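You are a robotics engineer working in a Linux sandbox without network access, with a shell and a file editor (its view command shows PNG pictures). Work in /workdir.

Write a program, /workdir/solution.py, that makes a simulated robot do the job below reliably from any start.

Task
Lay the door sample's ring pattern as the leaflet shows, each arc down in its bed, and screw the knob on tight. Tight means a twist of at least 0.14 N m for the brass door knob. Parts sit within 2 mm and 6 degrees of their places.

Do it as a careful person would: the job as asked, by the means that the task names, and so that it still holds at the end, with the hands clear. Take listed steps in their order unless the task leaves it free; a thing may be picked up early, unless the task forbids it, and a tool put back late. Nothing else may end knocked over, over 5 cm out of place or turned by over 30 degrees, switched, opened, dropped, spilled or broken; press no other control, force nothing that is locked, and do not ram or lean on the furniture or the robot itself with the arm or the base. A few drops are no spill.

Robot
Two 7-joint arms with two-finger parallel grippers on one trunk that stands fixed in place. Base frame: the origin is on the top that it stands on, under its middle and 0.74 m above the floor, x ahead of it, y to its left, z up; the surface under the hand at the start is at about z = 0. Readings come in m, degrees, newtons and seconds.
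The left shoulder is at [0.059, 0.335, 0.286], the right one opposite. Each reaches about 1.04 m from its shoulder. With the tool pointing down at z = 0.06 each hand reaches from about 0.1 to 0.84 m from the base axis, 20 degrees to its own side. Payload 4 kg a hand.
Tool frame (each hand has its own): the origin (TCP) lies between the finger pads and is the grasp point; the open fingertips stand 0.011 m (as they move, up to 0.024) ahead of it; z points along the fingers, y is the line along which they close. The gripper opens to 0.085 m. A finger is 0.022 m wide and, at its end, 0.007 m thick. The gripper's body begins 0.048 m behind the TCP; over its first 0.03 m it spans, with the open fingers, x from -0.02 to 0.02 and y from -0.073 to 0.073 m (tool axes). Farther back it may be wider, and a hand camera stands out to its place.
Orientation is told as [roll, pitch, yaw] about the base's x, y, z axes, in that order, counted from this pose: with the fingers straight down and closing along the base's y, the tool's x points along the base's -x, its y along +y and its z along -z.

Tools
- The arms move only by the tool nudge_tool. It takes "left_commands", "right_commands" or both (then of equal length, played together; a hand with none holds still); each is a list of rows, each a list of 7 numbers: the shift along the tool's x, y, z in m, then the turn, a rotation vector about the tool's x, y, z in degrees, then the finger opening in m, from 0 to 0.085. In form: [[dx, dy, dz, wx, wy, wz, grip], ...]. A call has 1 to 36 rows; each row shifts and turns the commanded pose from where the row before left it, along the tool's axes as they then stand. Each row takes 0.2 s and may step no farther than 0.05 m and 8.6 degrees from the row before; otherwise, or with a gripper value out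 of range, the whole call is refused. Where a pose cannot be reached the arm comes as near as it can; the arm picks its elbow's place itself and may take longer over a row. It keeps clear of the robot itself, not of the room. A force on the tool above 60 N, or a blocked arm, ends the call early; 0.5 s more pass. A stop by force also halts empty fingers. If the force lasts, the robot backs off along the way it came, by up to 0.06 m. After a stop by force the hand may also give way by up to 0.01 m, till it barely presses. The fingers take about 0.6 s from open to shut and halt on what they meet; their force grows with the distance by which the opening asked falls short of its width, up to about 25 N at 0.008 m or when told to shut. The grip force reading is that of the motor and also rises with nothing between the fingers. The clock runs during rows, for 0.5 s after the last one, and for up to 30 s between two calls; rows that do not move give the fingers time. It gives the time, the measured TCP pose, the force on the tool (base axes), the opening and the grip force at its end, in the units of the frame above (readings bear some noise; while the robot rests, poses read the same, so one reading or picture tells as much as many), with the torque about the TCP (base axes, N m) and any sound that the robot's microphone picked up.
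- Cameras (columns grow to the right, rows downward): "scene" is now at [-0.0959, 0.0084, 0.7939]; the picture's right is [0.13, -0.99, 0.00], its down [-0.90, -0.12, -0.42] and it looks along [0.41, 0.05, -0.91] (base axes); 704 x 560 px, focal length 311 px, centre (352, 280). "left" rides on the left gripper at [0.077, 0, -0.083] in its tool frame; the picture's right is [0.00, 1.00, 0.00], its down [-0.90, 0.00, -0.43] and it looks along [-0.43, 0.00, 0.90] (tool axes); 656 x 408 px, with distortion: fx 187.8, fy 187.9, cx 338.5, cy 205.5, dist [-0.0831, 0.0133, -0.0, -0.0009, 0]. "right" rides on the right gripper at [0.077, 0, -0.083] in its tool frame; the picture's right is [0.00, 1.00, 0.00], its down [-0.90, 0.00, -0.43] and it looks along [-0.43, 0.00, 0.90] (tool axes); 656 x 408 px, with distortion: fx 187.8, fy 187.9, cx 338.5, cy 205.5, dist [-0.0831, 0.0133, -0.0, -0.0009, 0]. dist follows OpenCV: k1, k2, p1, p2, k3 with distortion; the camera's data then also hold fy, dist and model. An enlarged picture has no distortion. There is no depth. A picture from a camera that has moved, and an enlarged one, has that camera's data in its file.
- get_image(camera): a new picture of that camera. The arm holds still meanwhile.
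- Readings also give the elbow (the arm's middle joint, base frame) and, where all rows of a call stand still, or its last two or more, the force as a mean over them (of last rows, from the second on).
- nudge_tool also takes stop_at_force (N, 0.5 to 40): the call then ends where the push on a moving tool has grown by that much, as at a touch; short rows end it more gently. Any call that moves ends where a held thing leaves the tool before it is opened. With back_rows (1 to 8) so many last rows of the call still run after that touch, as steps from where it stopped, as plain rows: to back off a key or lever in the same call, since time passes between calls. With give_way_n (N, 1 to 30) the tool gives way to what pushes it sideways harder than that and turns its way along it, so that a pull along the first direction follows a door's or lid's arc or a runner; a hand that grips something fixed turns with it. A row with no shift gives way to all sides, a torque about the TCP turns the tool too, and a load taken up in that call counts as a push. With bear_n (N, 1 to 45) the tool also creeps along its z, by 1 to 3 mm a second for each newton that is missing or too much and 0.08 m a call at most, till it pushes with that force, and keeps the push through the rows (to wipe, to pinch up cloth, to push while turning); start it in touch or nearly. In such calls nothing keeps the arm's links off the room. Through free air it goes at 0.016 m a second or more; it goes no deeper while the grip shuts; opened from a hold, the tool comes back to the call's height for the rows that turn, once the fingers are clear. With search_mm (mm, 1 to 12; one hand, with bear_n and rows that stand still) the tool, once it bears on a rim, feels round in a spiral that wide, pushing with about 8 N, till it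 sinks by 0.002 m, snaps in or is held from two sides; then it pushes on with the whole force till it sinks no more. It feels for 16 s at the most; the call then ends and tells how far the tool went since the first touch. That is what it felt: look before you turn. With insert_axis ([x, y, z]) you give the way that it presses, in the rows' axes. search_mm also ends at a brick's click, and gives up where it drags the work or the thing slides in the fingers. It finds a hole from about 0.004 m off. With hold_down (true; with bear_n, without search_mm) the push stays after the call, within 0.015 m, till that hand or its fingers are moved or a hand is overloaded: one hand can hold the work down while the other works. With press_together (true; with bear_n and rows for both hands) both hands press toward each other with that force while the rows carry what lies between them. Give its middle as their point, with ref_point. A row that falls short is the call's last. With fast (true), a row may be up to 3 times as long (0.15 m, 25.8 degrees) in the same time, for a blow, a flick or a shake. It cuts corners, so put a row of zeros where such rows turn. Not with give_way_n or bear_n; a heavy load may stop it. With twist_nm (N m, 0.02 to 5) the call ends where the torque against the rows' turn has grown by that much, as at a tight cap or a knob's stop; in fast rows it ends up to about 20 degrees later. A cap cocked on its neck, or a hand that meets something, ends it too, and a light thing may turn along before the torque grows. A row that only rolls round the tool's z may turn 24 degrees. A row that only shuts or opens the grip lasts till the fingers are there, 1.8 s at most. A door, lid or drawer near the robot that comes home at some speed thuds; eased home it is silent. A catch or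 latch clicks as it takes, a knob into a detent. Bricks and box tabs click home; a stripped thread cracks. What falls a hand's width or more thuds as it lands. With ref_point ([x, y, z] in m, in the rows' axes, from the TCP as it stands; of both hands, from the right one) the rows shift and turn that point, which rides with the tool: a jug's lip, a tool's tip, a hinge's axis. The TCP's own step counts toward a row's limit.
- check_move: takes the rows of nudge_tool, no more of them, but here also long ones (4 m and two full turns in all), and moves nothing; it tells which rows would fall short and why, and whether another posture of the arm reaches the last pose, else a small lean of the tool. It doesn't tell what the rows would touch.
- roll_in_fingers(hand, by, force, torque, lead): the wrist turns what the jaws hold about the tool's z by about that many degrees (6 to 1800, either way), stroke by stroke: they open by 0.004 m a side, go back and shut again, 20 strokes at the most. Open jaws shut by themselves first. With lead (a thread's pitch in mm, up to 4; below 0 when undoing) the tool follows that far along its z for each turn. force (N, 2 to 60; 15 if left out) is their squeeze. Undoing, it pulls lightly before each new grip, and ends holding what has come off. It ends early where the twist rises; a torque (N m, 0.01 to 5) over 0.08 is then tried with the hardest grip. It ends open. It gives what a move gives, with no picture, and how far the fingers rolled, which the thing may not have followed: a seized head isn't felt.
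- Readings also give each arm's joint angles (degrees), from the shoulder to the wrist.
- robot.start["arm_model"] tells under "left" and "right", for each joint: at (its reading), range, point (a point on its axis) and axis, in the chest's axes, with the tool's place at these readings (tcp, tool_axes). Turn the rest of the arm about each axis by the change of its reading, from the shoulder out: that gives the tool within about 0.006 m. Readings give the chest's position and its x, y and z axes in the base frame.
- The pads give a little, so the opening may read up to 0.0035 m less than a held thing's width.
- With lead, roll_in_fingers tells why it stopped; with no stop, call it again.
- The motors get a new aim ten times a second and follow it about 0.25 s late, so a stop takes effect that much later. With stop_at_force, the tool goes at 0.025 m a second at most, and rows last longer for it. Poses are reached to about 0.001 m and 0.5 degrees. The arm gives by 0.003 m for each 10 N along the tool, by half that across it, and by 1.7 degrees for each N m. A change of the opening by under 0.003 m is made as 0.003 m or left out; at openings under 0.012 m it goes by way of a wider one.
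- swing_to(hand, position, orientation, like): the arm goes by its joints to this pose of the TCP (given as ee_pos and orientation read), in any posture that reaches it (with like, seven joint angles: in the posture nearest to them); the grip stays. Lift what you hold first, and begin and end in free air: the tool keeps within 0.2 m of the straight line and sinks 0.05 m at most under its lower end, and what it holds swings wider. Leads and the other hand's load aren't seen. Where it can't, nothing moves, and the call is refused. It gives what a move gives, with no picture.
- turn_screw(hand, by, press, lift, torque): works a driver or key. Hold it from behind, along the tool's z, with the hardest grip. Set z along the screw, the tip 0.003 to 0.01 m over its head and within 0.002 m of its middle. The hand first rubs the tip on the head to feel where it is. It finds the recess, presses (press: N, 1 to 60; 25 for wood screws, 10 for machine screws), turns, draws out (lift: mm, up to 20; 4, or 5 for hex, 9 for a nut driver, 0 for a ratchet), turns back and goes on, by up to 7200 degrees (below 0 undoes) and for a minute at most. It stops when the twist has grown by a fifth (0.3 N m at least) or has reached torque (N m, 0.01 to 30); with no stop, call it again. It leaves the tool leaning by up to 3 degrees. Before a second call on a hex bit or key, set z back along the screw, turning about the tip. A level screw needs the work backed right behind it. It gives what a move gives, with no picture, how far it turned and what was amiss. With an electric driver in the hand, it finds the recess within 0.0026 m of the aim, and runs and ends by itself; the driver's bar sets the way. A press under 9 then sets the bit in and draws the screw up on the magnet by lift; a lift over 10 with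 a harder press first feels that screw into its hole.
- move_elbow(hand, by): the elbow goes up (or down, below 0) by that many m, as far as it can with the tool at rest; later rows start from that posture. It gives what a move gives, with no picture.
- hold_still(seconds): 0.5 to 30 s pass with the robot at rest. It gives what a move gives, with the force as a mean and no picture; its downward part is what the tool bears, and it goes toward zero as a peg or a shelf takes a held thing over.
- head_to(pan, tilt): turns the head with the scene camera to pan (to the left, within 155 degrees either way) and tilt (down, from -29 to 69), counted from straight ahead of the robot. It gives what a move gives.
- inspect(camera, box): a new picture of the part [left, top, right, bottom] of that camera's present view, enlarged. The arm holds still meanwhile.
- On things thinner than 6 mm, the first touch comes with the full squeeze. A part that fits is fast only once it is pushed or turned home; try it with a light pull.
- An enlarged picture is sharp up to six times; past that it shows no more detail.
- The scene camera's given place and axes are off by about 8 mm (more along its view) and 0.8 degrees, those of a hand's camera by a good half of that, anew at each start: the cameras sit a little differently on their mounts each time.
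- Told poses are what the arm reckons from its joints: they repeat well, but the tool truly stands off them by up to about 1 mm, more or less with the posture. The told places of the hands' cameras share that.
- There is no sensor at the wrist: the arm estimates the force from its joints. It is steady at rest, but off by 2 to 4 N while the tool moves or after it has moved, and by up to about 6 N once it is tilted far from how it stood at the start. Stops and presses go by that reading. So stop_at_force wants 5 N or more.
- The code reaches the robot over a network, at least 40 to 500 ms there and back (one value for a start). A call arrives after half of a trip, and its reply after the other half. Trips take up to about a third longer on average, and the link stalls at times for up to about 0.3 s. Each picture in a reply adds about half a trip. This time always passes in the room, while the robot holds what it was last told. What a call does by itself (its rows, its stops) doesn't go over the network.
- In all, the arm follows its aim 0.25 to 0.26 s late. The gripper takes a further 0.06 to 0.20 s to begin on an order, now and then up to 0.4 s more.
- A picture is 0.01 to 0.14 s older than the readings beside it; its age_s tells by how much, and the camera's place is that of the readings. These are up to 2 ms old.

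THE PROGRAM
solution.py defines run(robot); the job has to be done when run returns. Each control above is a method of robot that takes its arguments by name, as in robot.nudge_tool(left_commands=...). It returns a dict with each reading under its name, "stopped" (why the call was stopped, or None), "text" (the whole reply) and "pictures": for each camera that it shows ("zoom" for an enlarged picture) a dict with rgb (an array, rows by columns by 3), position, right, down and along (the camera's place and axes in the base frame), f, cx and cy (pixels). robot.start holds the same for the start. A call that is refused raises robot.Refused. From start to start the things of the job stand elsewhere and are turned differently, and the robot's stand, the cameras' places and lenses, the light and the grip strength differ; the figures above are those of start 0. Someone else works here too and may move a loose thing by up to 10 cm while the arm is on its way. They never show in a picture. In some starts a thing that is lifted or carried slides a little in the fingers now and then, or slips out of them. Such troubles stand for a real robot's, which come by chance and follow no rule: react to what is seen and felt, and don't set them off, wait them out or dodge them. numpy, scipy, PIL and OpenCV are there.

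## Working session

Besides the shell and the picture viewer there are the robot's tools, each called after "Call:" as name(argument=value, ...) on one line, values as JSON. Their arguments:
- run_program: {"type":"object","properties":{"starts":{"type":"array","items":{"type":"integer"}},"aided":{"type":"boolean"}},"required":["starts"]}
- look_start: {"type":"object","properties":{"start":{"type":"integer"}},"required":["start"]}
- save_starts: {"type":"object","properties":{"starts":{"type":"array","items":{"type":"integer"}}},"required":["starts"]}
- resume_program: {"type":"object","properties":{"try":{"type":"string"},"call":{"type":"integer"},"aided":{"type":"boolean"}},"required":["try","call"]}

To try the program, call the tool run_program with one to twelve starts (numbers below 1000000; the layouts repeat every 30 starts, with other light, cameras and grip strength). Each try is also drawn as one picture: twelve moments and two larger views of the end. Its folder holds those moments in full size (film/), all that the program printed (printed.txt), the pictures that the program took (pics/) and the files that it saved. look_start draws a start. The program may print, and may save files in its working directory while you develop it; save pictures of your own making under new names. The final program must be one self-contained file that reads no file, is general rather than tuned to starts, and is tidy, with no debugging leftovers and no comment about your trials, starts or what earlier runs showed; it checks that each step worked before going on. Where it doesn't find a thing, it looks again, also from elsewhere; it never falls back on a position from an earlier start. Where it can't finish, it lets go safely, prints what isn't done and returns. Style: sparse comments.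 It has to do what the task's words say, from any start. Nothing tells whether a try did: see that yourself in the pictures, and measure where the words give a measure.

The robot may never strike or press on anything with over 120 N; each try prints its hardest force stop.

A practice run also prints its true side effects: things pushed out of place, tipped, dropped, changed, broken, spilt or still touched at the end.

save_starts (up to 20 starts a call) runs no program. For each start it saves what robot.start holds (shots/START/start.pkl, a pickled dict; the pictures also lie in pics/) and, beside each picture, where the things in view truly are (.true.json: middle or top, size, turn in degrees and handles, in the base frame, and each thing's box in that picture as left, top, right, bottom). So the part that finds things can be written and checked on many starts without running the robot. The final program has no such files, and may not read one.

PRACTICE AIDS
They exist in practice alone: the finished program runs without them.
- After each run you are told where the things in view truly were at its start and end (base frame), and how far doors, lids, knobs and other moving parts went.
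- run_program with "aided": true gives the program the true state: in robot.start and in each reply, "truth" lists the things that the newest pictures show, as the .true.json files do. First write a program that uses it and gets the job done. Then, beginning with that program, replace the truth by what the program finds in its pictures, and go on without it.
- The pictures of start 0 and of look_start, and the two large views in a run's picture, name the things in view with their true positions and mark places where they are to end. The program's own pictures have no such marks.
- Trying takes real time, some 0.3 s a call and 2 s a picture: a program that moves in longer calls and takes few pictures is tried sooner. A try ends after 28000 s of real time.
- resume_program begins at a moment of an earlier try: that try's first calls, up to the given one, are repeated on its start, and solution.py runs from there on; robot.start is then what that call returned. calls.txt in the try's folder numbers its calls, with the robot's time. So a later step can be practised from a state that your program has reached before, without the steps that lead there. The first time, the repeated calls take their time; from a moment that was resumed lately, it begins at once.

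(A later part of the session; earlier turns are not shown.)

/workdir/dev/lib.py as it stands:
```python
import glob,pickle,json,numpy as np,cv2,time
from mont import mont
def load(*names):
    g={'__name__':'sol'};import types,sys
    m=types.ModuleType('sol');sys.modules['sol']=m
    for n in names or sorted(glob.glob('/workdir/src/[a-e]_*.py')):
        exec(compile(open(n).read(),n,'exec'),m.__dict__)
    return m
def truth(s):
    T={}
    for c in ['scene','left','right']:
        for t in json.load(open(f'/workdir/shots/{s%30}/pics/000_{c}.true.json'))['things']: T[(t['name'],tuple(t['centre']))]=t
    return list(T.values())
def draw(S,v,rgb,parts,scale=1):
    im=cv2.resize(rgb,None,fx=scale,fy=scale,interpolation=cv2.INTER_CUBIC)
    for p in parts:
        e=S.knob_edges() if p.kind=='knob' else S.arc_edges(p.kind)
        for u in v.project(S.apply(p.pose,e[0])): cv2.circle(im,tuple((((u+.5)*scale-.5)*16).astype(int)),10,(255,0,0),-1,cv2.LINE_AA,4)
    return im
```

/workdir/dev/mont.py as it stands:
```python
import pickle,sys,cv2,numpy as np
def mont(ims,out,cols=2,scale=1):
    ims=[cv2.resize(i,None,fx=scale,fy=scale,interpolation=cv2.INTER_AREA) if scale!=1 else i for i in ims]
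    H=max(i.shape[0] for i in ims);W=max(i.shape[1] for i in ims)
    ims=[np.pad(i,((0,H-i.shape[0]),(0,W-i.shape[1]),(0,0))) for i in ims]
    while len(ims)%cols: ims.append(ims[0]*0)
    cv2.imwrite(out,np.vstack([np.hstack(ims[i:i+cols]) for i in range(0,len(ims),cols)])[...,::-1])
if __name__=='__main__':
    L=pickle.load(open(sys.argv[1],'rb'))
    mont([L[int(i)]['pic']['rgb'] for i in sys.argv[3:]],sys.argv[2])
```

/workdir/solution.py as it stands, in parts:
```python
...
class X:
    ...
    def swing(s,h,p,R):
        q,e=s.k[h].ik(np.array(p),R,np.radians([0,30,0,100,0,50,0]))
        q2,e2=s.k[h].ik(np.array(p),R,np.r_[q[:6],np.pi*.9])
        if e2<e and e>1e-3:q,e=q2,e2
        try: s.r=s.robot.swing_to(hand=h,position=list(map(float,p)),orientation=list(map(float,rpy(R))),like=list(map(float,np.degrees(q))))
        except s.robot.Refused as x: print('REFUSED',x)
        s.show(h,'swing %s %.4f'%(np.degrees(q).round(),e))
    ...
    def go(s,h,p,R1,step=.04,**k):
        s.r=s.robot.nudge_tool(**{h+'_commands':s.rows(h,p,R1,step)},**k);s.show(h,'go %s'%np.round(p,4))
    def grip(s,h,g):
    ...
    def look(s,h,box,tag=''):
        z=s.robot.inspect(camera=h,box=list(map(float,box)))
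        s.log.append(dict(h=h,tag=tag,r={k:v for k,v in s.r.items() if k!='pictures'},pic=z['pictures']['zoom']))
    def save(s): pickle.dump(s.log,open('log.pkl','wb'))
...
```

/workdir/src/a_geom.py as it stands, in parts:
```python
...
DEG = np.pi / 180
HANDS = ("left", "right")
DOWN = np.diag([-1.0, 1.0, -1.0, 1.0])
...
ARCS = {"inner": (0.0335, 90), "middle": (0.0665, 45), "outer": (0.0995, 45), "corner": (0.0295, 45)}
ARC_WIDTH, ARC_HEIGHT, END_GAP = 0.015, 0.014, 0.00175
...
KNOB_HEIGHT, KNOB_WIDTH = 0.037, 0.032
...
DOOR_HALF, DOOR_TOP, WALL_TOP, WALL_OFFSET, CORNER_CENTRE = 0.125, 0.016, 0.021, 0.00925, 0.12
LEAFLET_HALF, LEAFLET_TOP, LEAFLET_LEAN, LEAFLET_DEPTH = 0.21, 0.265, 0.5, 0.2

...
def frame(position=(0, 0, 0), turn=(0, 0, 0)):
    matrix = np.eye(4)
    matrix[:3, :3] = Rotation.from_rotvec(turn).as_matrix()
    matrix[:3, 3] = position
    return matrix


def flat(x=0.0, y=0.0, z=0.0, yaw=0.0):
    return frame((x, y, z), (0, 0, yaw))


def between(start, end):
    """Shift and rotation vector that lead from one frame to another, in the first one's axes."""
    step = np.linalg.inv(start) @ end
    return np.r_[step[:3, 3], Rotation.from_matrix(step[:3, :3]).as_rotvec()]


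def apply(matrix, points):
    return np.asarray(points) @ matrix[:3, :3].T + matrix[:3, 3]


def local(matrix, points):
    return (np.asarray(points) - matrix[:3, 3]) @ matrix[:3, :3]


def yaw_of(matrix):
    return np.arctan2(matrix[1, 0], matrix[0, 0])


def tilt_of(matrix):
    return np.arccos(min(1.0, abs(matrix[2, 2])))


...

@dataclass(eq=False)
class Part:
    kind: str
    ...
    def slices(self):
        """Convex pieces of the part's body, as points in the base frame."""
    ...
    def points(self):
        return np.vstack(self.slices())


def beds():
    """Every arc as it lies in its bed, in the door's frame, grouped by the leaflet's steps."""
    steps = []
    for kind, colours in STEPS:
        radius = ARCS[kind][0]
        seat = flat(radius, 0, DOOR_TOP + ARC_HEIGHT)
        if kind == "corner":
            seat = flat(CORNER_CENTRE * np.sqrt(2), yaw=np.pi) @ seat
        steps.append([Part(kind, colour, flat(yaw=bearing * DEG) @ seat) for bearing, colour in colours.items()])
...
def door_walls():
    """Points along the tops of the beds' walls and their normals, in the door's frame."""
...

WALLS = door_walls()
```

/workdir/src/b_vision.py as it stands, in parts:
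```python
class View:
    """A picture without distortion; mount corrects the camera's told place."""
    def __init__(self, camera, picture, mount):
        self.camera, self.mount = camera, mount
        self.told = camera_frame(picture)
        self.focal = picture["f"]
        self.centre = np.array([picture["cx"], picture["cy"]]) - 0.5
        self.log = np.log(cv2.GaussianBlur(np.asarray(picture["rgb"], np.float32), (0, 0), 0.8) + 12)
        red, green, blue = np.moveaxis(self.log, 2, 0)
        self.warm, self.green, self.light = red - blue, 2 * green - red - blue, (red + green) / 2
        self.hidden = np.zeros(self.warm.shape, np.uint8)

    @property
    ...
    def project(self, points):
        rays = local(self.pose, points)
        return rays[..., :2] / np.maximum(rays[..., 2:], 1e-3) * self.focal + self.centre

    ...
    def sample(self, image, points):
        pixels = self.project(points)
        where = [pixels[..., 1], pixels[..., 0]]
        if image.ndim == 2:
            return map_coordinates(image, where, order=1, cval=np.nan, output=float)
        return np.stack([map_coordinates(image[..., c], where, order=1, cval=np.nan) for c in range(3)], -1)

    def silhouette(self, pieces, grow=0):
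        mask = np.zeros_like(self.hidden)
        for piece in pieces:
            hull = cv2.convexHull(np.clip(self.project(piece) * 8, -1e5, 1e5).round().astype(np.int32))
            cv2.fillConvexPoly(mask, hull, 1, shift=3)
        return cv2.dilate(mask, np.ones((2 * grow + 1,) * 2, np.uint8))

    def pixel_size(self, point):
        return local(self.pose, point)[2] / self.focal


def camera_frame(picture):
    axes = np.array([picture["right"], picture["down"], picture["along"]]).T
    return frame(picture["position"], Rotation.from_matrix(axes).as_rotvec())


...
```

View /workdir/v/a.png

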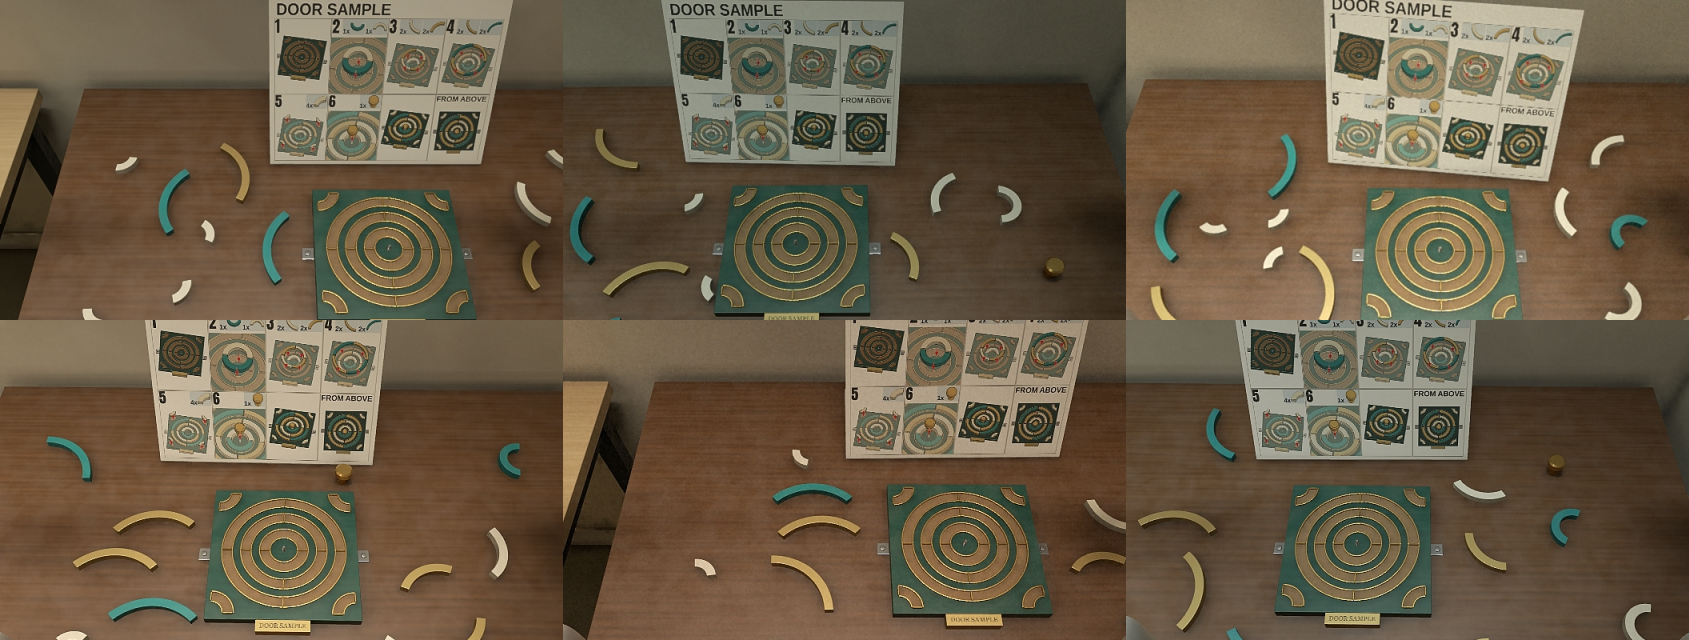

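```bash
cd /workdir; python3 - <<'E'
import re
p='src/a_geom.py';s=open(p).read()
s=s.replace("LEAFLET_HALF, LEAFLET_TOP, LEAFLET_LEAN, LEAFLET_DEPTH = 0.21, 0.265, 0.5, 0.2",
"""TABLE_HALF = 0.63

# The leaflet's frame lies on the table in the middle of its foot, with x towards its back.
LEAFLET_HALF, LEAFLET_TOP, LEAFLET_LEAN, LEAFLET_DEPTH = 0.21, 0.265, 0.505, 0.195""")
s=s.replace('''WALLS = door_walls()
''','''def leaflet_edges():
    """Points along the leaflet's foot and sides, with their outward normals."""
    up, across = np.array([LEAFLET_LEAN, 0, 1]), np.array([0, 1.0, 0])
    foot = np.linspace(-0.97, 0.97, 80)[:, None] * LEAFLET_HALF * across
    side = np.linspace(0.005, 0.15, 25)[:, None] * up
    points = np.vstack([foot, side + LEAFLET_HALF * across, side - LEAFLET_HALF * across]) + 0.001 * up
    return points, np.repeat([-up / np.linalg.norm(up), across, -across], [80, 25, 25], axis=0)


def leaflet_corners():
    top = LEAFLET_TOP * LEAFLET_LEAN
    return np.array([(x, y, z) for y in (-LEAFLET_HALF, LEAFLET_HALF) for x, z in ((0, 0), (top, LEAFLET_TOP), (LEAFLET_DEPTH, 0))])


def fingertip(opening):
    """How far the fingertips stand ahead of the TCP."""
    return 0.0238 - 0.0128 * ((opening - 0.008) / 0.077) ** 2


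def finger_ribs(opening):
    """Corners of both fingers' cross-sections from the tip to the palm, in the tool's frame."""
    half, tip = opening / 2, fingertip(opening)
    sections = ((tip, 0.011, half, half + 0.007), (tip - 0.010, 0.011, half, half + 0.0135), (tip - 0.037, 0.011, half, half + 0.0135),
                (tip - 0.050, 0.020, half / 2, half + 0.024), (-0.073, 0.020, 0, 0.062 + half / 4))
    return np.array([[[(x, side * y, z) for x in (-depth, depth) for y in (inner, outer)]
                      for z, depth, inner, outer in sections] for side in (-1, 1)])


WALLS = door_walls()
''')
open(p,'w').write(s)
E
cat > src/c_fixtures.py <<'E'


def best_match(view, image, template, around, reach, yaws, cell=0.0025):
    """Slide a template over the picture as seen from above; gives the best frame near `around` and its score."""
    margin = int(reach / cell)
    size = np.array(template.shape) + 2 * margin
    corners = np.array([(0, 0), (size[0] - 1, 0), (0, size[1] - 1), size - 1])
    best = (None, -1.0)
    for yaw in yaws:
        base = around @ flat(yaw=yaw)
        pixels = view.project(apply(base, np.c_[(corners - (size - 1) / 2) * cell, np.zeros(4)]))
        warp = cv2.getPerspectiveTransform(np.float32(corners[:, ::-1]), np.float32(pixels))
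        above = cv2.warpPerspective(image, warp, tuple(size[::-1]), flags=cv2.INTER_LINEAR | cv2.WARP_INVERSE_MAP,
                                    borderValue=float(np.median(image)))
        _, score, _, where = cv2.minMaxLoc(cv2.matchTemplate(above, template, cv2.TM_CCOEFF_NORMED))
        if score > best[1]:
            best = (base @ flat(*(np.array(where[::-1]) - margin) * cell), score)
    return best


def cells(half_x, half_y, cell=0.0025):
    return np.meshgrid(*(np.arange(-round(half / cell), round(half / cell) + 1) * cell for half in (half_x, half_y)), indexing="ij")


def find_door(view, around, reach, yaws):
    """The door's frame as this picture tells it, or None."""
    x, y = cells(DOOR_HALF - 0.005, DOOR_HALF - 0.005)
    radii = {kind: np.hypot(x, y) for kind in ARCS} | {"corner": np.hypot(abs(x) - CORNER_CENTRE, abs(y) - CORNER_CENTRE)}
    template = sum(abs(radii[kind] - ARCS[kind][0]) < WALL_OFFSET + 0.001 for kind in ARCS).astype(np.float32)
    rise = flat(z=(DOOR_TOP + WALL_TOP) / 2)
    guess, score = best_match(view, view.warm, template, around @ rise, reach, yaws)
    if score < 0.45:
        return None
    door, share, count = fit(view, guess @ np.linalg.inv(rise), WALLS, (0.02, 0.02, 0.01, 0.02, 0.02, 0.1), (0.005, 0.003, 0.002), "wall")
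    return door if share > 0.6 and count > 200 else None


def face_name_plate(view, door):
    """Turn the door's frame by quarters until the brass plate lies on its -x side."""
    x, y = cells(0.005, 0.03)
    strip = np.c_[x.ravel() - DOOR_HALF - 0.012, y.ravel(), np.full(x.size, 0.008)]
    turns = [door @ flat(yaw=quarter * np.pi / 2) for quarter in range(4)]
    return max(turns, key=lambda turn: np.nan_to_num(view.sample(view.green + view.light, apply(turn, strip))).mean())


def find_leaflet(view, around, reach, yaws):
    """The leaflet's frame, from the step between the table and its white foot, or None."""
    x, y = cells(0.0125, LEAFLET_HALF + 0.015)
    template = ((x > 0) & (abs(y) < LEAFLET_HALF)).astype(np.float32)
    guess, score = best_match(view, view.light - view.warm, template, around, reach, yaws)
    if score < 0.6:
        return None
    leaflet, share, count = fit(view, guess, leaflet_edges(), ON_TABLE, (0.006, 0.003), "strongest")
    return leaflet if share > 0.5 and count > 40 else None


def calibrate(sightings, door):
    """The door's frame and each camera's mount from pairs of a view and the door in its camera's frame."""
    cameras = sorted({view.camera for view, _ in sightings})

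    def unpack(values):
        mounts = {camera: frame(row[:3], row[3:]) for camera, row in zip(cameras, values[3:].reshape(-1, 6))}
        return flat(values[0], values[1], 0, values[2]), mounts

    def misses(values):
        place, mounts = unpack(values)
        out = [values[3:] / np.tile([0.006] * 3 + [0.6 * DEG] * 3, len(cameras))]
        for view, seen in sightings:
            noise = 0.0005 + seen[2, 3] / view.focal
            out.append(between(place, view.told @ mounts[view.camera] @ seen) / (noise * np.array([1, 1, 2, 10, 10, 5])))
        return np.concatenate(out)

    start = np.r_[door[:2, 3], yaw_of(door), np.zeros(6 * len(cameras))]
    return unpack(least_squares(misses, start, loss="soft_l1", f_scale=2.0, x_scale=0.01).x)
E
cd dev; cat > t3.py <<'E'
from lib import *
S=load();D=S.DEG
def test(s,pic):
    v=S.View('scene',pic,np.eye(4));t0=time.time()
    d=S.find_door(v,S.flat(.35,0),.33,np.arange(-45,45,5)*D)
    if d is None: print(s,'no door');return
    d=S.face_name_plate(v,d)
    t=[t for t in truth(s) if 'leaf' in t['name']][0]
    L=S.find_leaflet(v,S.flat(d[0,3]+.2,d[1,3]),.15,np.arange(-30,31,2)*D)
    print(s,d[:3,3].round(3),round(S.yaw_of(d)/D,1),round(S.tilt_of(d)/D,1),'leaf',None if L is None else ((S.apply(L,[.0965,0,0])-t['centre'])[:2].round(3),round(S.yaw_of(L)/D-t['yaw']-90,1)),round(time.time()-t0,1))
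for run in sorted(glob.glob('../runs/00[89]_start*')):
    test(int(run.split('start')[1]),pickle.load(open(run+'/log.pkl','rb'))[4]['pic'])
E
python3 t3.py
```

```text
32 [ 0.353 -0.188 -0.002] 0.2 0.5 leaf (array([-0.008,  0.012]), np.float64(-0.4)) 0.2
35 [ 0.367  0.086 -0.008] -0.2 0.8 leaf (array([ 0.003, -0.014]), np.float64(0.6)) 0.2
36 [ 0.309 -0.056  0.   ] -0.5 0.1 leaf (array([ 0.001, -0.009]), np.float64(-0.1)) 0.2
43 [ 0.353 -0.003 -0.001] -0.8 0.4 leaf (array([-0.006, -0.008]), np.float64(-0.3)) 0.2
44 [ 0.357 -0.21   0.008] -0.2 0.1 leaf (array([ 0.004, -0.01 ]), np.float64(-0.5)) 0.2
45 [ 0.363  0.089 -0.003] -0.7 0.4 leaf (array([ 0.002, -0.015]), np.float64(-1.3)) 0.2
```

```bash
cd /workdir; python3 - <<'E'
p='src/a_geom.py';s=open(p).read()
s=s.replace('''@dataclass(eq=False)
class Part:''','''def outside(gaps):
    """Distance from a solid, given the distances from its pairs of faces."""
    return np.linalg.norm(np.maximum(gaps, 0), axis=-1) + np.minimum(gaps.max(-1), 0)


def box_distance(points, low, high):
    return outside(np.maximum(np.subtract(low, points), np.subtract(points, high)))


def rod_distance(points, start, end, radius):
    along = np.clip((points - start) @ (end - start) / ((end - start) @ (end - start)), 0, 1)
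    return np.linalg.norm(points - start - along[..., None] * (end - start), axis=-1) - radius


@dataclass(eq=False)
class Part:''')
s=s.replace('''        return np.vstack(self.slices())
''','''        return np.vstack(self.slices())

    def distance(self, points):
        x, y, z = local(self.pose, points).T
        upright = abs(z + self.height / 2) - self.height / 2
        if self.kind == "knob":
            return outside(np.c_[np.hypot(x, y) - KNOB_WIDTH / 2, upright])
        radius, half = ARCS[self.kind]
        beyond = (abs(np.arctan2(y, x + radius)) - half * DEG) * radius + END_GAP
        return outside(np.c_[abs(np.hypot(x + radius, y) - radius) - ARC_WIDTH / 2, beyond, upright])
''')
open(p,'w').write(s)
E
cat > src/d_motion.py <<'E'


WRIST, UPPER_ARM, FOREARM = 0.3095, 0.4208, 0.3143
JOINT_MARGIN = np.array([5, 5, 5, 8, 5, 4, 10]) * DEG
# Spheres round the gripper's body, camera and wrist in the tool's frame: x, y, z, radius.
HAND_BODY = np.array([(0, 0, -z, 0.042) for z in (0.09, 0.115, 0.14, 0.17)] + [(0, 0, -z, 0.05) for z in (0.2, 0.235, 0.27, 0.31)]
                     + [(0.08, 0, -0.102, 0.026), (0.055, 0.025, -0.155, 0.034), (0.055, -0.025, -0.155, 0.034), (-0.03, 0, -0.15, 0.035)])
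MAST = (((-0.05, -0.05, 0), (0.05, 0.05, 0.045)), ((-0.09, -0.028, 0), (0.07, 0.028, 0.102)), ((-0.13, -0.03, 0), (0.03, 0.03, 0.7)))


class Arm:
    """Kinematics of one arm, for many postures at once."""

    def __init__(self, start, hand):
        model = start["arm_model"][hand]
        chest = np.eye(4)
        chest[:3] = np.c_[np.transpose(start["chest axes"]), start["chest position"]]
        self.zero, self.limits = np.radians(model["at"]), np.radians(model["range"])
        self.points, axes = apply(chest, model["point"]), np.array(model["axis"]) @ chest[:3, :3].T
        self.axes = axes / np.linalg.norm(axes, axis=1, keepdims=True)
        self.tool = chest @ frame(model["tcp"], Rotation.from_matrix(np.transpose(model["tool_axes"])).as_rotvec())
        self.shoulder = np.r_[self.points[0, :2], self.points[1, 2]]

    def forward(self, postures):
        """Tool frames, and the places and axes of the joints."""
        postures = np.atleast_2d(postures)
        chain, points, axes = np.tile(np.eye(4), (len(postures), 1, 1)), [], []
        for point, axis, angles in zip(self.points, self.axes, (postures - self.zero).T):
            points.append(chain[:, :3, :3] @ point + chain[:, :3, 3])
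            axes.append(chain[:, :3, :3] @ axis)
            link = np.tile(np.eye(4), (len(postures), 1, 1))
            link[:, :3, :3] = Rotation.from_rotvec(angles[:, None] * axis).as_matrix()
            link[:, :3, 3] = point - link[:, :3, :3] @ point
            chain = chain @ link
        return chain @ self.tool, np.stack(points, 1), np.stack(axes, 1)

    def solve(self, poses, near=None):
        """Elbow-up postures for tool frames; rows of nan where there is none."""
        poses = np.reshape(poses, (-1, 4, 4))
        reach = poses[:, :3, 3] - WRIST * poses[:, :3, 2] - self.shoulder
        span = np.clip(np.linalg.norm(reach, axis=1), 0.2, 0.73)
        postures = np.zeros((len(poses), 7))
        postures[:, 0] = np.arctan2(reach[:, 1], reach[:, 0])
        postures[:, 1] = np.arctan2(np.hypot(*reach.T[:2]), reach[:, 2]) - np.arccos((UPPER_ARM ** 2 + span ** 2 - FOREARM ** 2) / (2 * UPPER_ARM * span))
        postures[:, 3] = np.arccos((span ** 2 - UPPER_ARM ** 2 - FOREARM ** 2) / (2 * UPPER_ARM * FOREARM))
        postures[:, 5] = 45 * DEG
        if near is not None:
            postures[:] = near
        free = [0, 1, 3, 4, 5, 6]
        for _ in range(30):
            tools, points, axes = self.forward(postures)
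            turn = Rotation.from_matrix(poses[:, :3, :3] @ tools[:, :3, :3].transpose(0, 2, 1)).as_rotvec()
            miss = np.c_[poses[:, :3, 3] - tools[:, :3, 3], 0.3 * turn]
            slopes = np.concatenate([np.cross(axes, tools[:, None, :3, 3] - points), 0.3 * axes], 2)[:, free]
            step = np.linalg.solve(slopes @ slopes.transpose(0, 2, 1) + 1e-4 * np.eye(6), slopes @ miss[..., None])[..., 0]
            postures[:, free] += step / np.maximum(1, abs(step).max(1, keepdims=True) / 0.5)
        postures = (postures + np.pi) % (2 * np.pi) - np.pi
        postures[(np.linalg.norm(miss, axis=1) > 0.001) | ~self.allows(postures)] = np.nan
        return postures

    def allows(self, postures):
        margins = np.c_[JOINT_MARGIN, JOINT_MARGIN]
        margins[3] = (18 * DEG, 1.5 * DEG)
        return ((postures > self.limits[:, 0] + margins[:, 0]) & (postures < self.limits[:, 1] - margins[:, 1])).all(-1)

    def rods(self, posture):
        """The arm as rods (start, end, radius): column, upper arm, forearm and hand."""
        tools, points, _ = self.forward(posture)
        return [(self.shoulder * (1, 1, 0), self.shoulder, 0.05), (self.shoulder, points[0, 3], 0.06),
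                (points[0, 3], points[0, 5], 0.055), (points[0, 5], apply(tools[0], (0, 0, -0.07)), 0.1)]


def hand_spheres(opening, held=None):
    """Centres and radii that outline the hand and what it holds, in the tool's frame."""
    ribs = finger_ribs(opening)
    ribs = np.concatenate([ribs[:, :-1] * (1 - share) + ribs[:, 1:] * share for share in (0, 1 / 3, 2 / 3)] + [ribs[:, -1:]], 1)
    skin = np.vstack([(ribs[:, :, :2] * (1 - share) + ribs[:, :, 2:] * share).reshape(-1, 3) for share in np.linspace(0, 1, 5)])
    skin = skin if held is None else np.vstack([skin, np.unique(held.points(), axis=0)])
    return np.vstack([skin, HAND_BODY[:, :3]]), np.r_[np.zeros(len(skin)), HAND_BODY[:, 3]]


class Room:
    """What is known of the table: the door, the leaflet, the loose parts and the parts laid so far."""

    def __init__(self):
        self.door = self.leaflet = None
        self.loose, self.laid = [], []

    def on_table(self, point, margin=0.0):
        return margin - 0.06 < point[0] < 0.78 - margin and abs(point[1] - self.door[1, 3]) < TABLE_HALF - margin

    def fixture_distance(self, points):
        """Distance from all that a hand has to keep well clear of."""
        gaps = [box_distance(points, low, high) - 0.008 for low, high in MAST]
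        if self.door is not None:
            gaps += [TABLE_HALF + 0.1 - abs(points[:, 1] - self.door[1, 3]), 0.87 - points[:, 0]]
        if self.leaflet is not None:
            x, y, z = local(self.leaflet, points).T
            front = (LEAFLET_LEAN * z - x) / np.hypot(1, LEAFLET_LEAN)
            gaps.append(outside(np.c_[np.maximum(front, x - LEAFLET_DEPTH), abs(y) - LEAFLET_HALF, z - LEAFLET_TOP]) - 0.005)
        return np.min(gaps, axis=0)

    def low_distance(self, points, ignore=()):
        """Distance from the door and the parts."""
        gaps = [part.distance(points) for part in self.loose + self.laid if part not in ignore]
        if self.door is not None:
            x, y, z = local(self.door, points).T
            halves = ((DOOR_HALF, DOOR_HALF, WALL_TOP), (DOOR_HALF + 0.024, 0.046, 0.012), (0.012, DOOR_HALF + 0.02, 0.012), (0.004, 0.004, 0.031))
            gaps += [outside(np.c_[abs(x), abs(y), z] - half) for half in halves]
        return np.min(gaps + [np.ones(len(points))], axis=0)

    def clearance(self, arm, postures, opening, rods, held=None, ignore=()):
        """The least free distance of the arm and its load in each posture; rods are those of the other arm."""
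        tools, joints, _ = arm.forward(postures)
        centres, radii = hand_spheres(opening, held)
        hand = centres @ tools[:, :3, :3].transpose(0, 2, 1) + tools[:, None, :3, 3]
        shares = np.linspace(0.2, 1, 5)[:, None]
        links = np.concatenate([joints[:, None, a] * (1 - shares) + joints[:, None, b] * shares for a, b in ((1, 3), (3, 5))], 1)
        points, radii = np.concatenate([hand, links], 1), np.r_[radii, np.full(10, 0.055)]
        gaps = self.fixture_distance(points.reshape(-1, 3)).reshape(points.shape[:2])
        gaps = np.min([gaps, points[..., 2]] + [rod_distance(points, *rod) - 0.02 for rod in rods], axis=0)
        gaps[:, :-10] = np.minimum(gaps[:, :-10], rod_distance(hand, arm.shoulder * (1, 1, 0), arm.shoulder, 0.058))
        low = points[..., 2] - radii < 0.08
        gaps[low] = np.minimum(gaps[low], self.low_distance(points[low], ignore))
        return (gaps - radii).min(1)


def sweep(postures, step=2.5 * DEG):
    """Postures at small steps along straight joint moves through the given ones."""
    legs = [np.linspace(a, b, 2 + int((abs(b - a) * (2, 2, 1, 2, 1, 1, 0.4)).max() / step)) for a, b in zip(postures[:-1], postures[1:])]
    return np.vstack(legs)


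def find_route(arm, start, goal, clearance):
    """Postures that lead from start to goal by straight joint moves in free air, or None."""
    needed = min(0.01, clearance(np.array([start, goal])).min() - 0.001)
    random = np.random.default_rng(0)
    routes = []
    for trial in range(400):
        count = 0 if trial == 0 else 1 + trial % 2
        spread = min(1.0, 0.15 + trial / 150)
        vias = start + np.sort(random.random((count, 1)), axis=0) * (goal - start)
        detour = random.normal(size=(count, 7)) * spread * np.array([20, 20, 0, 25, 0, 0, 50]) * DEG
        detour[:, 5] = -detour[:, 1] - detour[:, 3]
        if not arm.allows(vias + detour).all():
            continue
        route = [start, *(vias + detour), goal]
        postures = sweep(route)
        if clearance(postures[::4]).min() >= needed and clearance(postures).min() >= needed:
            routes.append((len(postures) + 300 * arm.forward(postures)[0][:, 2, 3].max(), route[1:]))
            if trial == 0 or len(routes) == 6:
                break
    return min(routes, key=lambda entry: entry[0])[1] if routes else None
E
cat > src/e_rig.py <<'E'


class Trouble(Exception):
    """A step didn't work; it may be tried another way."""


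REST = np.array([0, -15, 0, 70, 0, 60, 0]) * DEG
OVERLOOK = np.array([0, -10, 0, 80, 0, 110, 0]) * DEG
BALL = np.array([v for v in itertools.product((-1, 0, 1), repeat=3) if any(v)])
BALL = 1.08 * BALL / np.linalg.norm(BALL, axis=1, keepdims=True)


def other(hand):
    return HANDS[1 - HANDS.index(hand)]


class Rig:
    """The robot's moves and pictures, in terms of frames."""

    def __init__(self, robot, room):
        self.robot, self.room, self.reading = robot, room, robot.start
        self.arms = {hand: Arm(robot.start, hand) for hand in HANDS}
        self.aim = {hand: self.tool(hand) for hand in HANDS}
        self.opening = dict.fromkeys(HANDS, 0.085)
        self.held = dict.fromkeys(HANDS)
        self.lenses = robot.start["pictures"]
        self.mounts = {camera: np.eye(4) for camera in ("scene", *HANDS)}
        self.eyes = {hand: np.linalg.inv(self.tool(hand)) @ camera_frame(self.lenses[hand]) for hand in HANDS}

    def tool(self, hand):
        turn = Rotation.from_euler("xyz", self.reading[f"{hand}_orientation"], degrees=True)
        return frame(self.reading[f"{hand}_ee_pos"], turn.as_rotvec()) @ DOWN

    def posture(self, hand):
        return np.radians(self.reading[f"{hand}_joint angles"])

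    def width(self, hand):
        return self.reading[f"{hand}_gripper_width"]

    def call(self, control, **arguments):
        try:
            self.reading = getattr(self.robot, control)(**arguments)
        except self.robot.Refused as refusal:
            raise Trouble(f"{control} was refused: {refusal}") from None
        return self.reading["stopped"]

    def rows(self, hand, start, goal, step=0.02):
        """Rows that lead the tool along a straight line."""
        way = between(start, goal)
        count = int(min(36, max(np.linalg.norm(way[:3]) / step, np.linalg.norm(way[3:]) / (6 * DEG)) + 1))
        shifts = Rotation.from_rotvec(-np.arange(count)[:, None] * way[3:] / count).apply(way[:3] / count)
        return [[*shift.tolist(), *(way[3:] / count / DEG).tolist(), float(self.opening[hand])] for shift in shifts]

    def move(self, hand, goal, step=0.02, **options):
        """Go straight to a frame; gives the reason if the move was stopped."""
        stopped = self.call("nudge_tool", **{f"{hand}_commands": self.rows(hand, self.aim[hand], goal, step)}, **options)
        arrived = not stopped and np.linalg.norm(between(goal, self.tool(hand))[:3]) < 0.003
        self.aim[hand] = goal if arrived else self.tool(hand)
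        return stopped

    def grip(self, hand, opening):
        self.opening[hand] = opening
        self.call("nudge_tool", **{f"{hand}_commands": [[0.0] * 6 + [float(opening)]]})

    def clearance(self, hand, postures, opening=None, held=None, ignore=(), other_posture=None):
        rods = self.arms[other(hand)].rods(self.posture(other(hand)) if other_posture is None else other_posture)
        return self.room.clearance(self.arms[hand], postures, self.opening[hand] if opening is None else opening, rods, held, ignore)

    def swing(self, hand, posture, pose=None):
        pose = self.arms[hand].forward(posture)[0][0] if pose is None else pose
        orientation = Rotation.from_matrix((pose @ DOWN)[:3, :3]).as_euler("xyz", degrees=True)
        stopped = self.call("swing_to", hand=hand, position=pose[:3, 3].tolist(), orientation=orientation.tolist(), like=(posture / DEG).tolist())
        self.aim[hand] = self.tool(hand) if stopped else pose
        if stopped:
            raise Trouble(f"the {hand} arm was stopped: {stopped}")

    def travel(self, hand, posture, pose=None):
        """Take the arm through free air to a posture, whose exact tool frame may be given."""
        start, held = self.posture(hand), self.held[hand]
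        if pose is None and abs(posture - start).max() < 4 * DEG:
            return
        opening = self.width(hand) if held else None
        route = find_route(self.arms[hand], start, posture, lambda postures: self.clearance(hand, postures, opening, held))
        if route is None:
            raise Trouble(f"no free way for the {hand} arm")
        stops = []
        for a, b in zip([start] + route, route):
            stops += list(np.linspace(a, b, 2 + int(abs(b - a)[:6].max() / (50 * DEG)))[1:])
        for stop in stops[:-1]:
            self.swing(hand, stop)
        self.swing(hand, posture, pose)

    def picture(self, camera, box):
        """An enlarged view, with the robot and the leaflet marked as hidden."""
        zoom = self.robot.inspect(camera=camera, box=[float(edge) for edge in box])["pictures"]["zoom"]
        view = View(camera, zoom, self.mounts[camera])
        for hand in HANDS:
            tool, ribs = self.tool(hand), finger_ribs(self.width(hand))
            view.blockers += [apply(tool, np.vstack(pair)) for finger in ribs for pair in zip(finger[:-1], finger[1:])]
            view.blockers += [apply(tool, sphere[:3]) + BALL * sphere[3] for sphere in HAND_BODY if hand != camera]
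            view.blockers += [np.vstack([a + BALL * radius, b + BALL * radius]) for a, b, radius in self.arms[hand].rods(self.posture(hand))[:3]]
        view.blockers += [np.array(list(itertools.product(*zip(*box)))) for box in MAST[:2]]
        view.blockers.append(np.array([(0, 0, 0.1), (0, 0, 0.6)]).repeat(26, 0) + np.vstack([BALL, BALL]) * 0.025)
        view.hide()
        return view

    def look(self, hand, points):
        """A view from a hand's camera, enlarged to show these points."""
        lens = self.lenses[hand]
        rays = local(self.tool(hand) @ self.eyes[hand] @ self.mounts[hand], points)
        rays = np.clip(rays[:, :2] / np.maximum(rays[:, 2:], 1e-3), (-1.3, -1.1), (1.3, 1.1))
        square = (rays ** 2).sum(1, keepdims=True)
        pixels = rays * (1 + lens["dist"][0] * square + lens["dist"][1] * square ** 2) * lens["f"] + (lens["cx"], lens["cy"])
        size = np.array(lens["rgb"].shape[1::-1])
        half = np.maximum(np.ptp(pixels, axis=0) / 2, size / 12)
        middle = np.clip((pixels.min(0) + pixels.max(0)) / 2, half, size - half)
        return self.picture(hand, np.r_[np.maximum(middle - half, 0), np.minimum(middle + half, size)])
E
python3 - <<'E'
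p='/workdir/src/b_vision.py';s=open(p).read()
s=s.replace('''        self.hidden = np.zeros(self.warm.shape, np.uint8)
''','''        self.hidden, self.blockers = np.zeros(self.warm.shape, np.uint8), []
''')
s=s.replace('''        for piece in pieces:
            hull''','''        for piece in pieces:
            piece = piece[local(self.pose, piece)[:, 2] > 0.005]
            if len(piece) < 3:
                continue
            hull''')
s=s.replace('''    def pixel_size(''','''    def hide(self, pieces=()):
        """Mark what the robot and these further convex pieces cover."""
        self.hidden = self.silhouette(self.blockers + list(pieces), 2)

    def pixel_size(''')
open(p,'w').write(s)
E
cat > dev/x1.py <<'E'
import pickle
def run(robot):
    room=Room();rig=Rig(robot,room);log=[]
    pic0=rig.picture
    def picture(camera,box):
        real=robot.inspect
        class R:
            Refused=robot.Refused
            def inspect(s,**k):
                z=real(**k);log.append(dict(h=camera,box=box,pic=z['pictures']['zoom'],r={k:v for k,v in rig.reading.items() if k!='pictures'}));return z
        rig.robot=R();v=pic0(camera,box);rig.robot=robot;log[-1]['blockers']=v.blockers
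        return v
    rig.picture=picture
    for h in HANDS: rig.travel(h,OVERLOOK)
    a=rig.lenses['scene']['f']/640
    views=[]
    for pan,tilt in ((35,58),(-35,58),(0,60)):
        rig.call('head_to',pan=pan,tilt=tilt)
        views.append(rig.picture('scene',[352-352*a,280-280*a,352+352*a,280+280*a]))
    v=views[-1]
    d=face_name_plate(v,find_door(v,flat(.35,0),.33,np.arange(-45,45,5)*DEG))
    sight=[(v,np.linalg.inv(v.pose)@d)]
    room.door=flat(*d[:2,3],0,yaw_of(d))
    room.leaflet=find_leaflet(v,flat(d[0,3]+.2,d[1,3]),.15,np.arange(-30,31,2)*DEG)
    for h in HANDS:
        for box in ([150,20,370,300],[310,20,530,300]): rig.picture(h,box)
    corners=apply(room.door,[(x,y,DOOR_TOP) for x in(-.14,.14) for y in(-.14,.14)])
    for h in HANDS:
        rig.travel(other(h),REST)
        poses=[room.door@flat(z=.13,yaw=y*DEG)@DOWN@frame((-.02,0,0)) for y in range(0,360,45)]
        Q=rig.arms[h].solve(poses)
        ok=[i for i in range(8) if np.isfinite(Q[i]).all() and rig.clearance(h,Q[i])[0]>.03]
        print(h,ok)
        for want in (-90,0,90):
            i=min(ok,key=lambda i:abs(Q[i][6]-want*DEG))
            rig.travel(h,Q[i],poses[i])
            v=rig.look(h,corners)
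            d=find_door(v,room.door,.04,np.array([-3,0,3])*DEG)
            print(h,i,((rig.posture(h)-Q[i])/DEG).round(1),None if d is None else (between(room.door,d)*np.r_[[1e3]*3,[1/DEG]*3]).round(1))
            if d is not None: sight.append((v,np.linalg.inv(v.pose)@d))
        room.door,m=calibrate(sight,room.door);rig.mounts.update(m)
    print(room.door[:2,3],yaw_of(room.door)/DEG,rig.reading['t'])
    for c in m: print(c,(between(np.eye(4),m[c])*np.r_[[1e3]*3,[1/DEG]*3]).round(2))
    for v,s in sight: print(v.camera,(between(room.door,v.told@m[v.camera]@s)*np.r_[[1e3]*3,[1/DEG]*3]).round(2))
    pickle.dump(dict(log=log,door=room.door,leaflet=room.leaflet,mounts=m),open('log.pkl','wb'))
E
cat src/[a-e]_*.py dev/x1.py > solution.py
```

```text
(no output)
```

Call:
run_program(starts=[32])

```text
start 32: the program ran to its end; ended at 76 s after 32 calls; force stops 0; side effects: none; picture: runs/010_start32/film.png
truly, at the start (base frame, m): cream inner arc middle [0.186, -0.37, 0.007], turned -66.0 degrees; teal inner arc middle [0.394, -0.645, 0.007], turned -38.0 degrees; gold middle arc middle [0.334, -0.447, 0.007], turned -15.0 degrees; cream middle arc middle [0.56, -0.59, 0.007], turned 62.0 degrees; cream middle arc middle [0.463, -0.481, 0.007], turned 21.0 degrees; teal outer arc middle [0.372, 0.001, 0.007], turned -7.0 degrees; gold outer arc middle [0.541, 0.073, 0.007], turned -163.0 degrees; teal outer arc middle [0.471, 0.195, 0.007], turned -8.0 degrees; gold outer arc middle [0.097, 0.098, 0.007], turned 100.0 degrees; cream corner arc middle [0.4, 0.12, 0.007], turned -162.0 degrees; cream corner arc middle [0.555, 0.293, 0.007], turned 130.0 degrees; cream corner arc middle [0.234, 0.297, 0.007], turned 47.0 degrees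; cream corner arc middle [0.282, 0.156, 0.007], turned 149.0 degrees; brass door knob middle [0.323, -0.548, 0.019], turned -10.0 degrees; door sample leaflet middle [0.659, -0.2, 0.133], turned -90.0 degrees
truly, at the end (base frame, m): cream inner arc middle [0.186, -0.37, 0.007], turned -66.0 degrees; teal inner arc middle [0.394, -0.645, 0.007], turned -38.0 degrees; gold middle arc middle [0.334, -0.447, 0.007], turned -15.0 degrees; cream middle arc middle [0.56, -0.59, 0.007], turned 62.0 degrees; gold middle arc middle [0.18, -0.545, 0.007], turned -82.0 degrees; cream middle arc middle [0.463, -0.481, 0.007], turned 21.0 degrees; teal outer arc middle [0.372, 0.001, 0.007], turned -7.0 degrees; gold outer arc middle [0.541, 0.073, 0.007], turned -163.0 degrees; teal outer arc middle [0.471, 0.195, 0.007], turned -8.0 degrees; gold outer arc middle [0.097, 0.098, 0.007], turned 100.0 degrees; cream corner arc middle [0.4, 0.12, 0.007], turned -162.0 degrees; cream corner arc middle [0.555, 0.293, 0.007], turned 130.0 degrees; cream corner arc middle [0.234, 0.297, 0.007], turned 47.0 degrees; cream corner arc middle [0.282, 0.156, 0.007], turned 149.0 degrees; brass door knob middle [0.323, -0.548, 0.019], turned -10.0 degrees; door sample leaflet middle [0.659, -0.2, 0.133], turned -90.0 degrees
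left [0, 1, 2, 3, 4, 5, 6, 7]
left 5 [ 0.3 -0.   0.8 -0.1 -0.7  0.1  0.7] [ 10.7 -13.8  -1.5  -0.4  -0.8  -0.4]
left 3 [-0.6 -0.  -1.2 -0.   1.2 -0.1 -0.8] [  4.9 -14.5  -1.7  -0.7   0.4  -0.4]
left 1 [-1.6  0.  -3.2  0.1  2.6 -0.1 -1.9] [ 4.3 -9.  -2.   0.5  0.8 -0.4]
right [0, 1, 2, 3, 4, 5, 6, 7]
right 3 [-0.5  0.  -0.7  0.   0.1 -0.  -0. ] [-1.7 -1.8  3.9 -0.2  0.2  0.4]
right 5 [-1.5  0.  -2.  -0.1  1.1 -0.1 -1.3] [ 1.6 -1.6  3.7 -0.1 -0.3  0.4]
right 6 [-2.4 -0.  -2.9  0.2  1.5 -0.3 -1.8] [ 2.2 -0.2  4.   0.2 -0.3  0.4]
[ 0.36062763 -0.19968515] -0.004910034961880031 75.0
left [-1.96  0.58 -1.37 -0.16 -0.44 -0.43]
right [-1.3  -1.81  3.21 -0.05 -0.29  0.11]
scene [ 3.53 -1.91  2.99  0.33  0.47 -0.06]
scene [-0.32  0.35  0.65 -0.05  0.04  0.01]
left [ 0.21 -0.01  0.01 -0.09 -0.31 -0.05]
left [-0.04  0.02 -0.1  -0.2   0.12 -0.03]
left [ 0.12  0.02 -0.23  0.19  0.28 -0.01]
right [-0.08 -0.15  0.25  0.01  0.09  0.05]
right [ 0.02  0.07  0.1  -0.03 -0.09  0.01]
right [-0.05 -0.1   0.33  0.16 -0.11  0.02]
```

```bash
cd /workdir/dev; cat > t4.py <<'E'
from lib import *
import sys
S=load();L=pickle.load(open(sys.argv[1]+'/log.pkl','rb'));ims=[]
for i in map(int,sys.argv[2:]):
    l=L['log'][i];v=S.View(l['h'],l['pic'],L['mounts'][l['h']]);v.blockers=l['blockers']
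    v.hide([S.apply(L['leaflet'],S.leaflet_corners())])
    im=l['pic']['rgb'].copy();c,_=cv2.findContours(v.hidden,cv2.RETR_LIST,cv2.CHAIN_APPROX_NONE);cv2.drawContours(im,c,-1,(255,0,255),1);ims.append(im);print(im.shape,round(l['pic']['f']))
mont(ims,'../v/a.png',cols=3,scale=.9)
E
python3 t4.py ../runs/010_start32 0 1 3 4 5 6 7 9 10
```

```text
(560, 704, 3) 640
(560, 704, 3) 640
(412, 656, 3) 245
(412, 656, 3) 243
(412, 656, 3) 245
(412, 656, 3) 243
(412, 656, 3) 242
(412, 656, 3) 242
(412, 656, 3) 239
```

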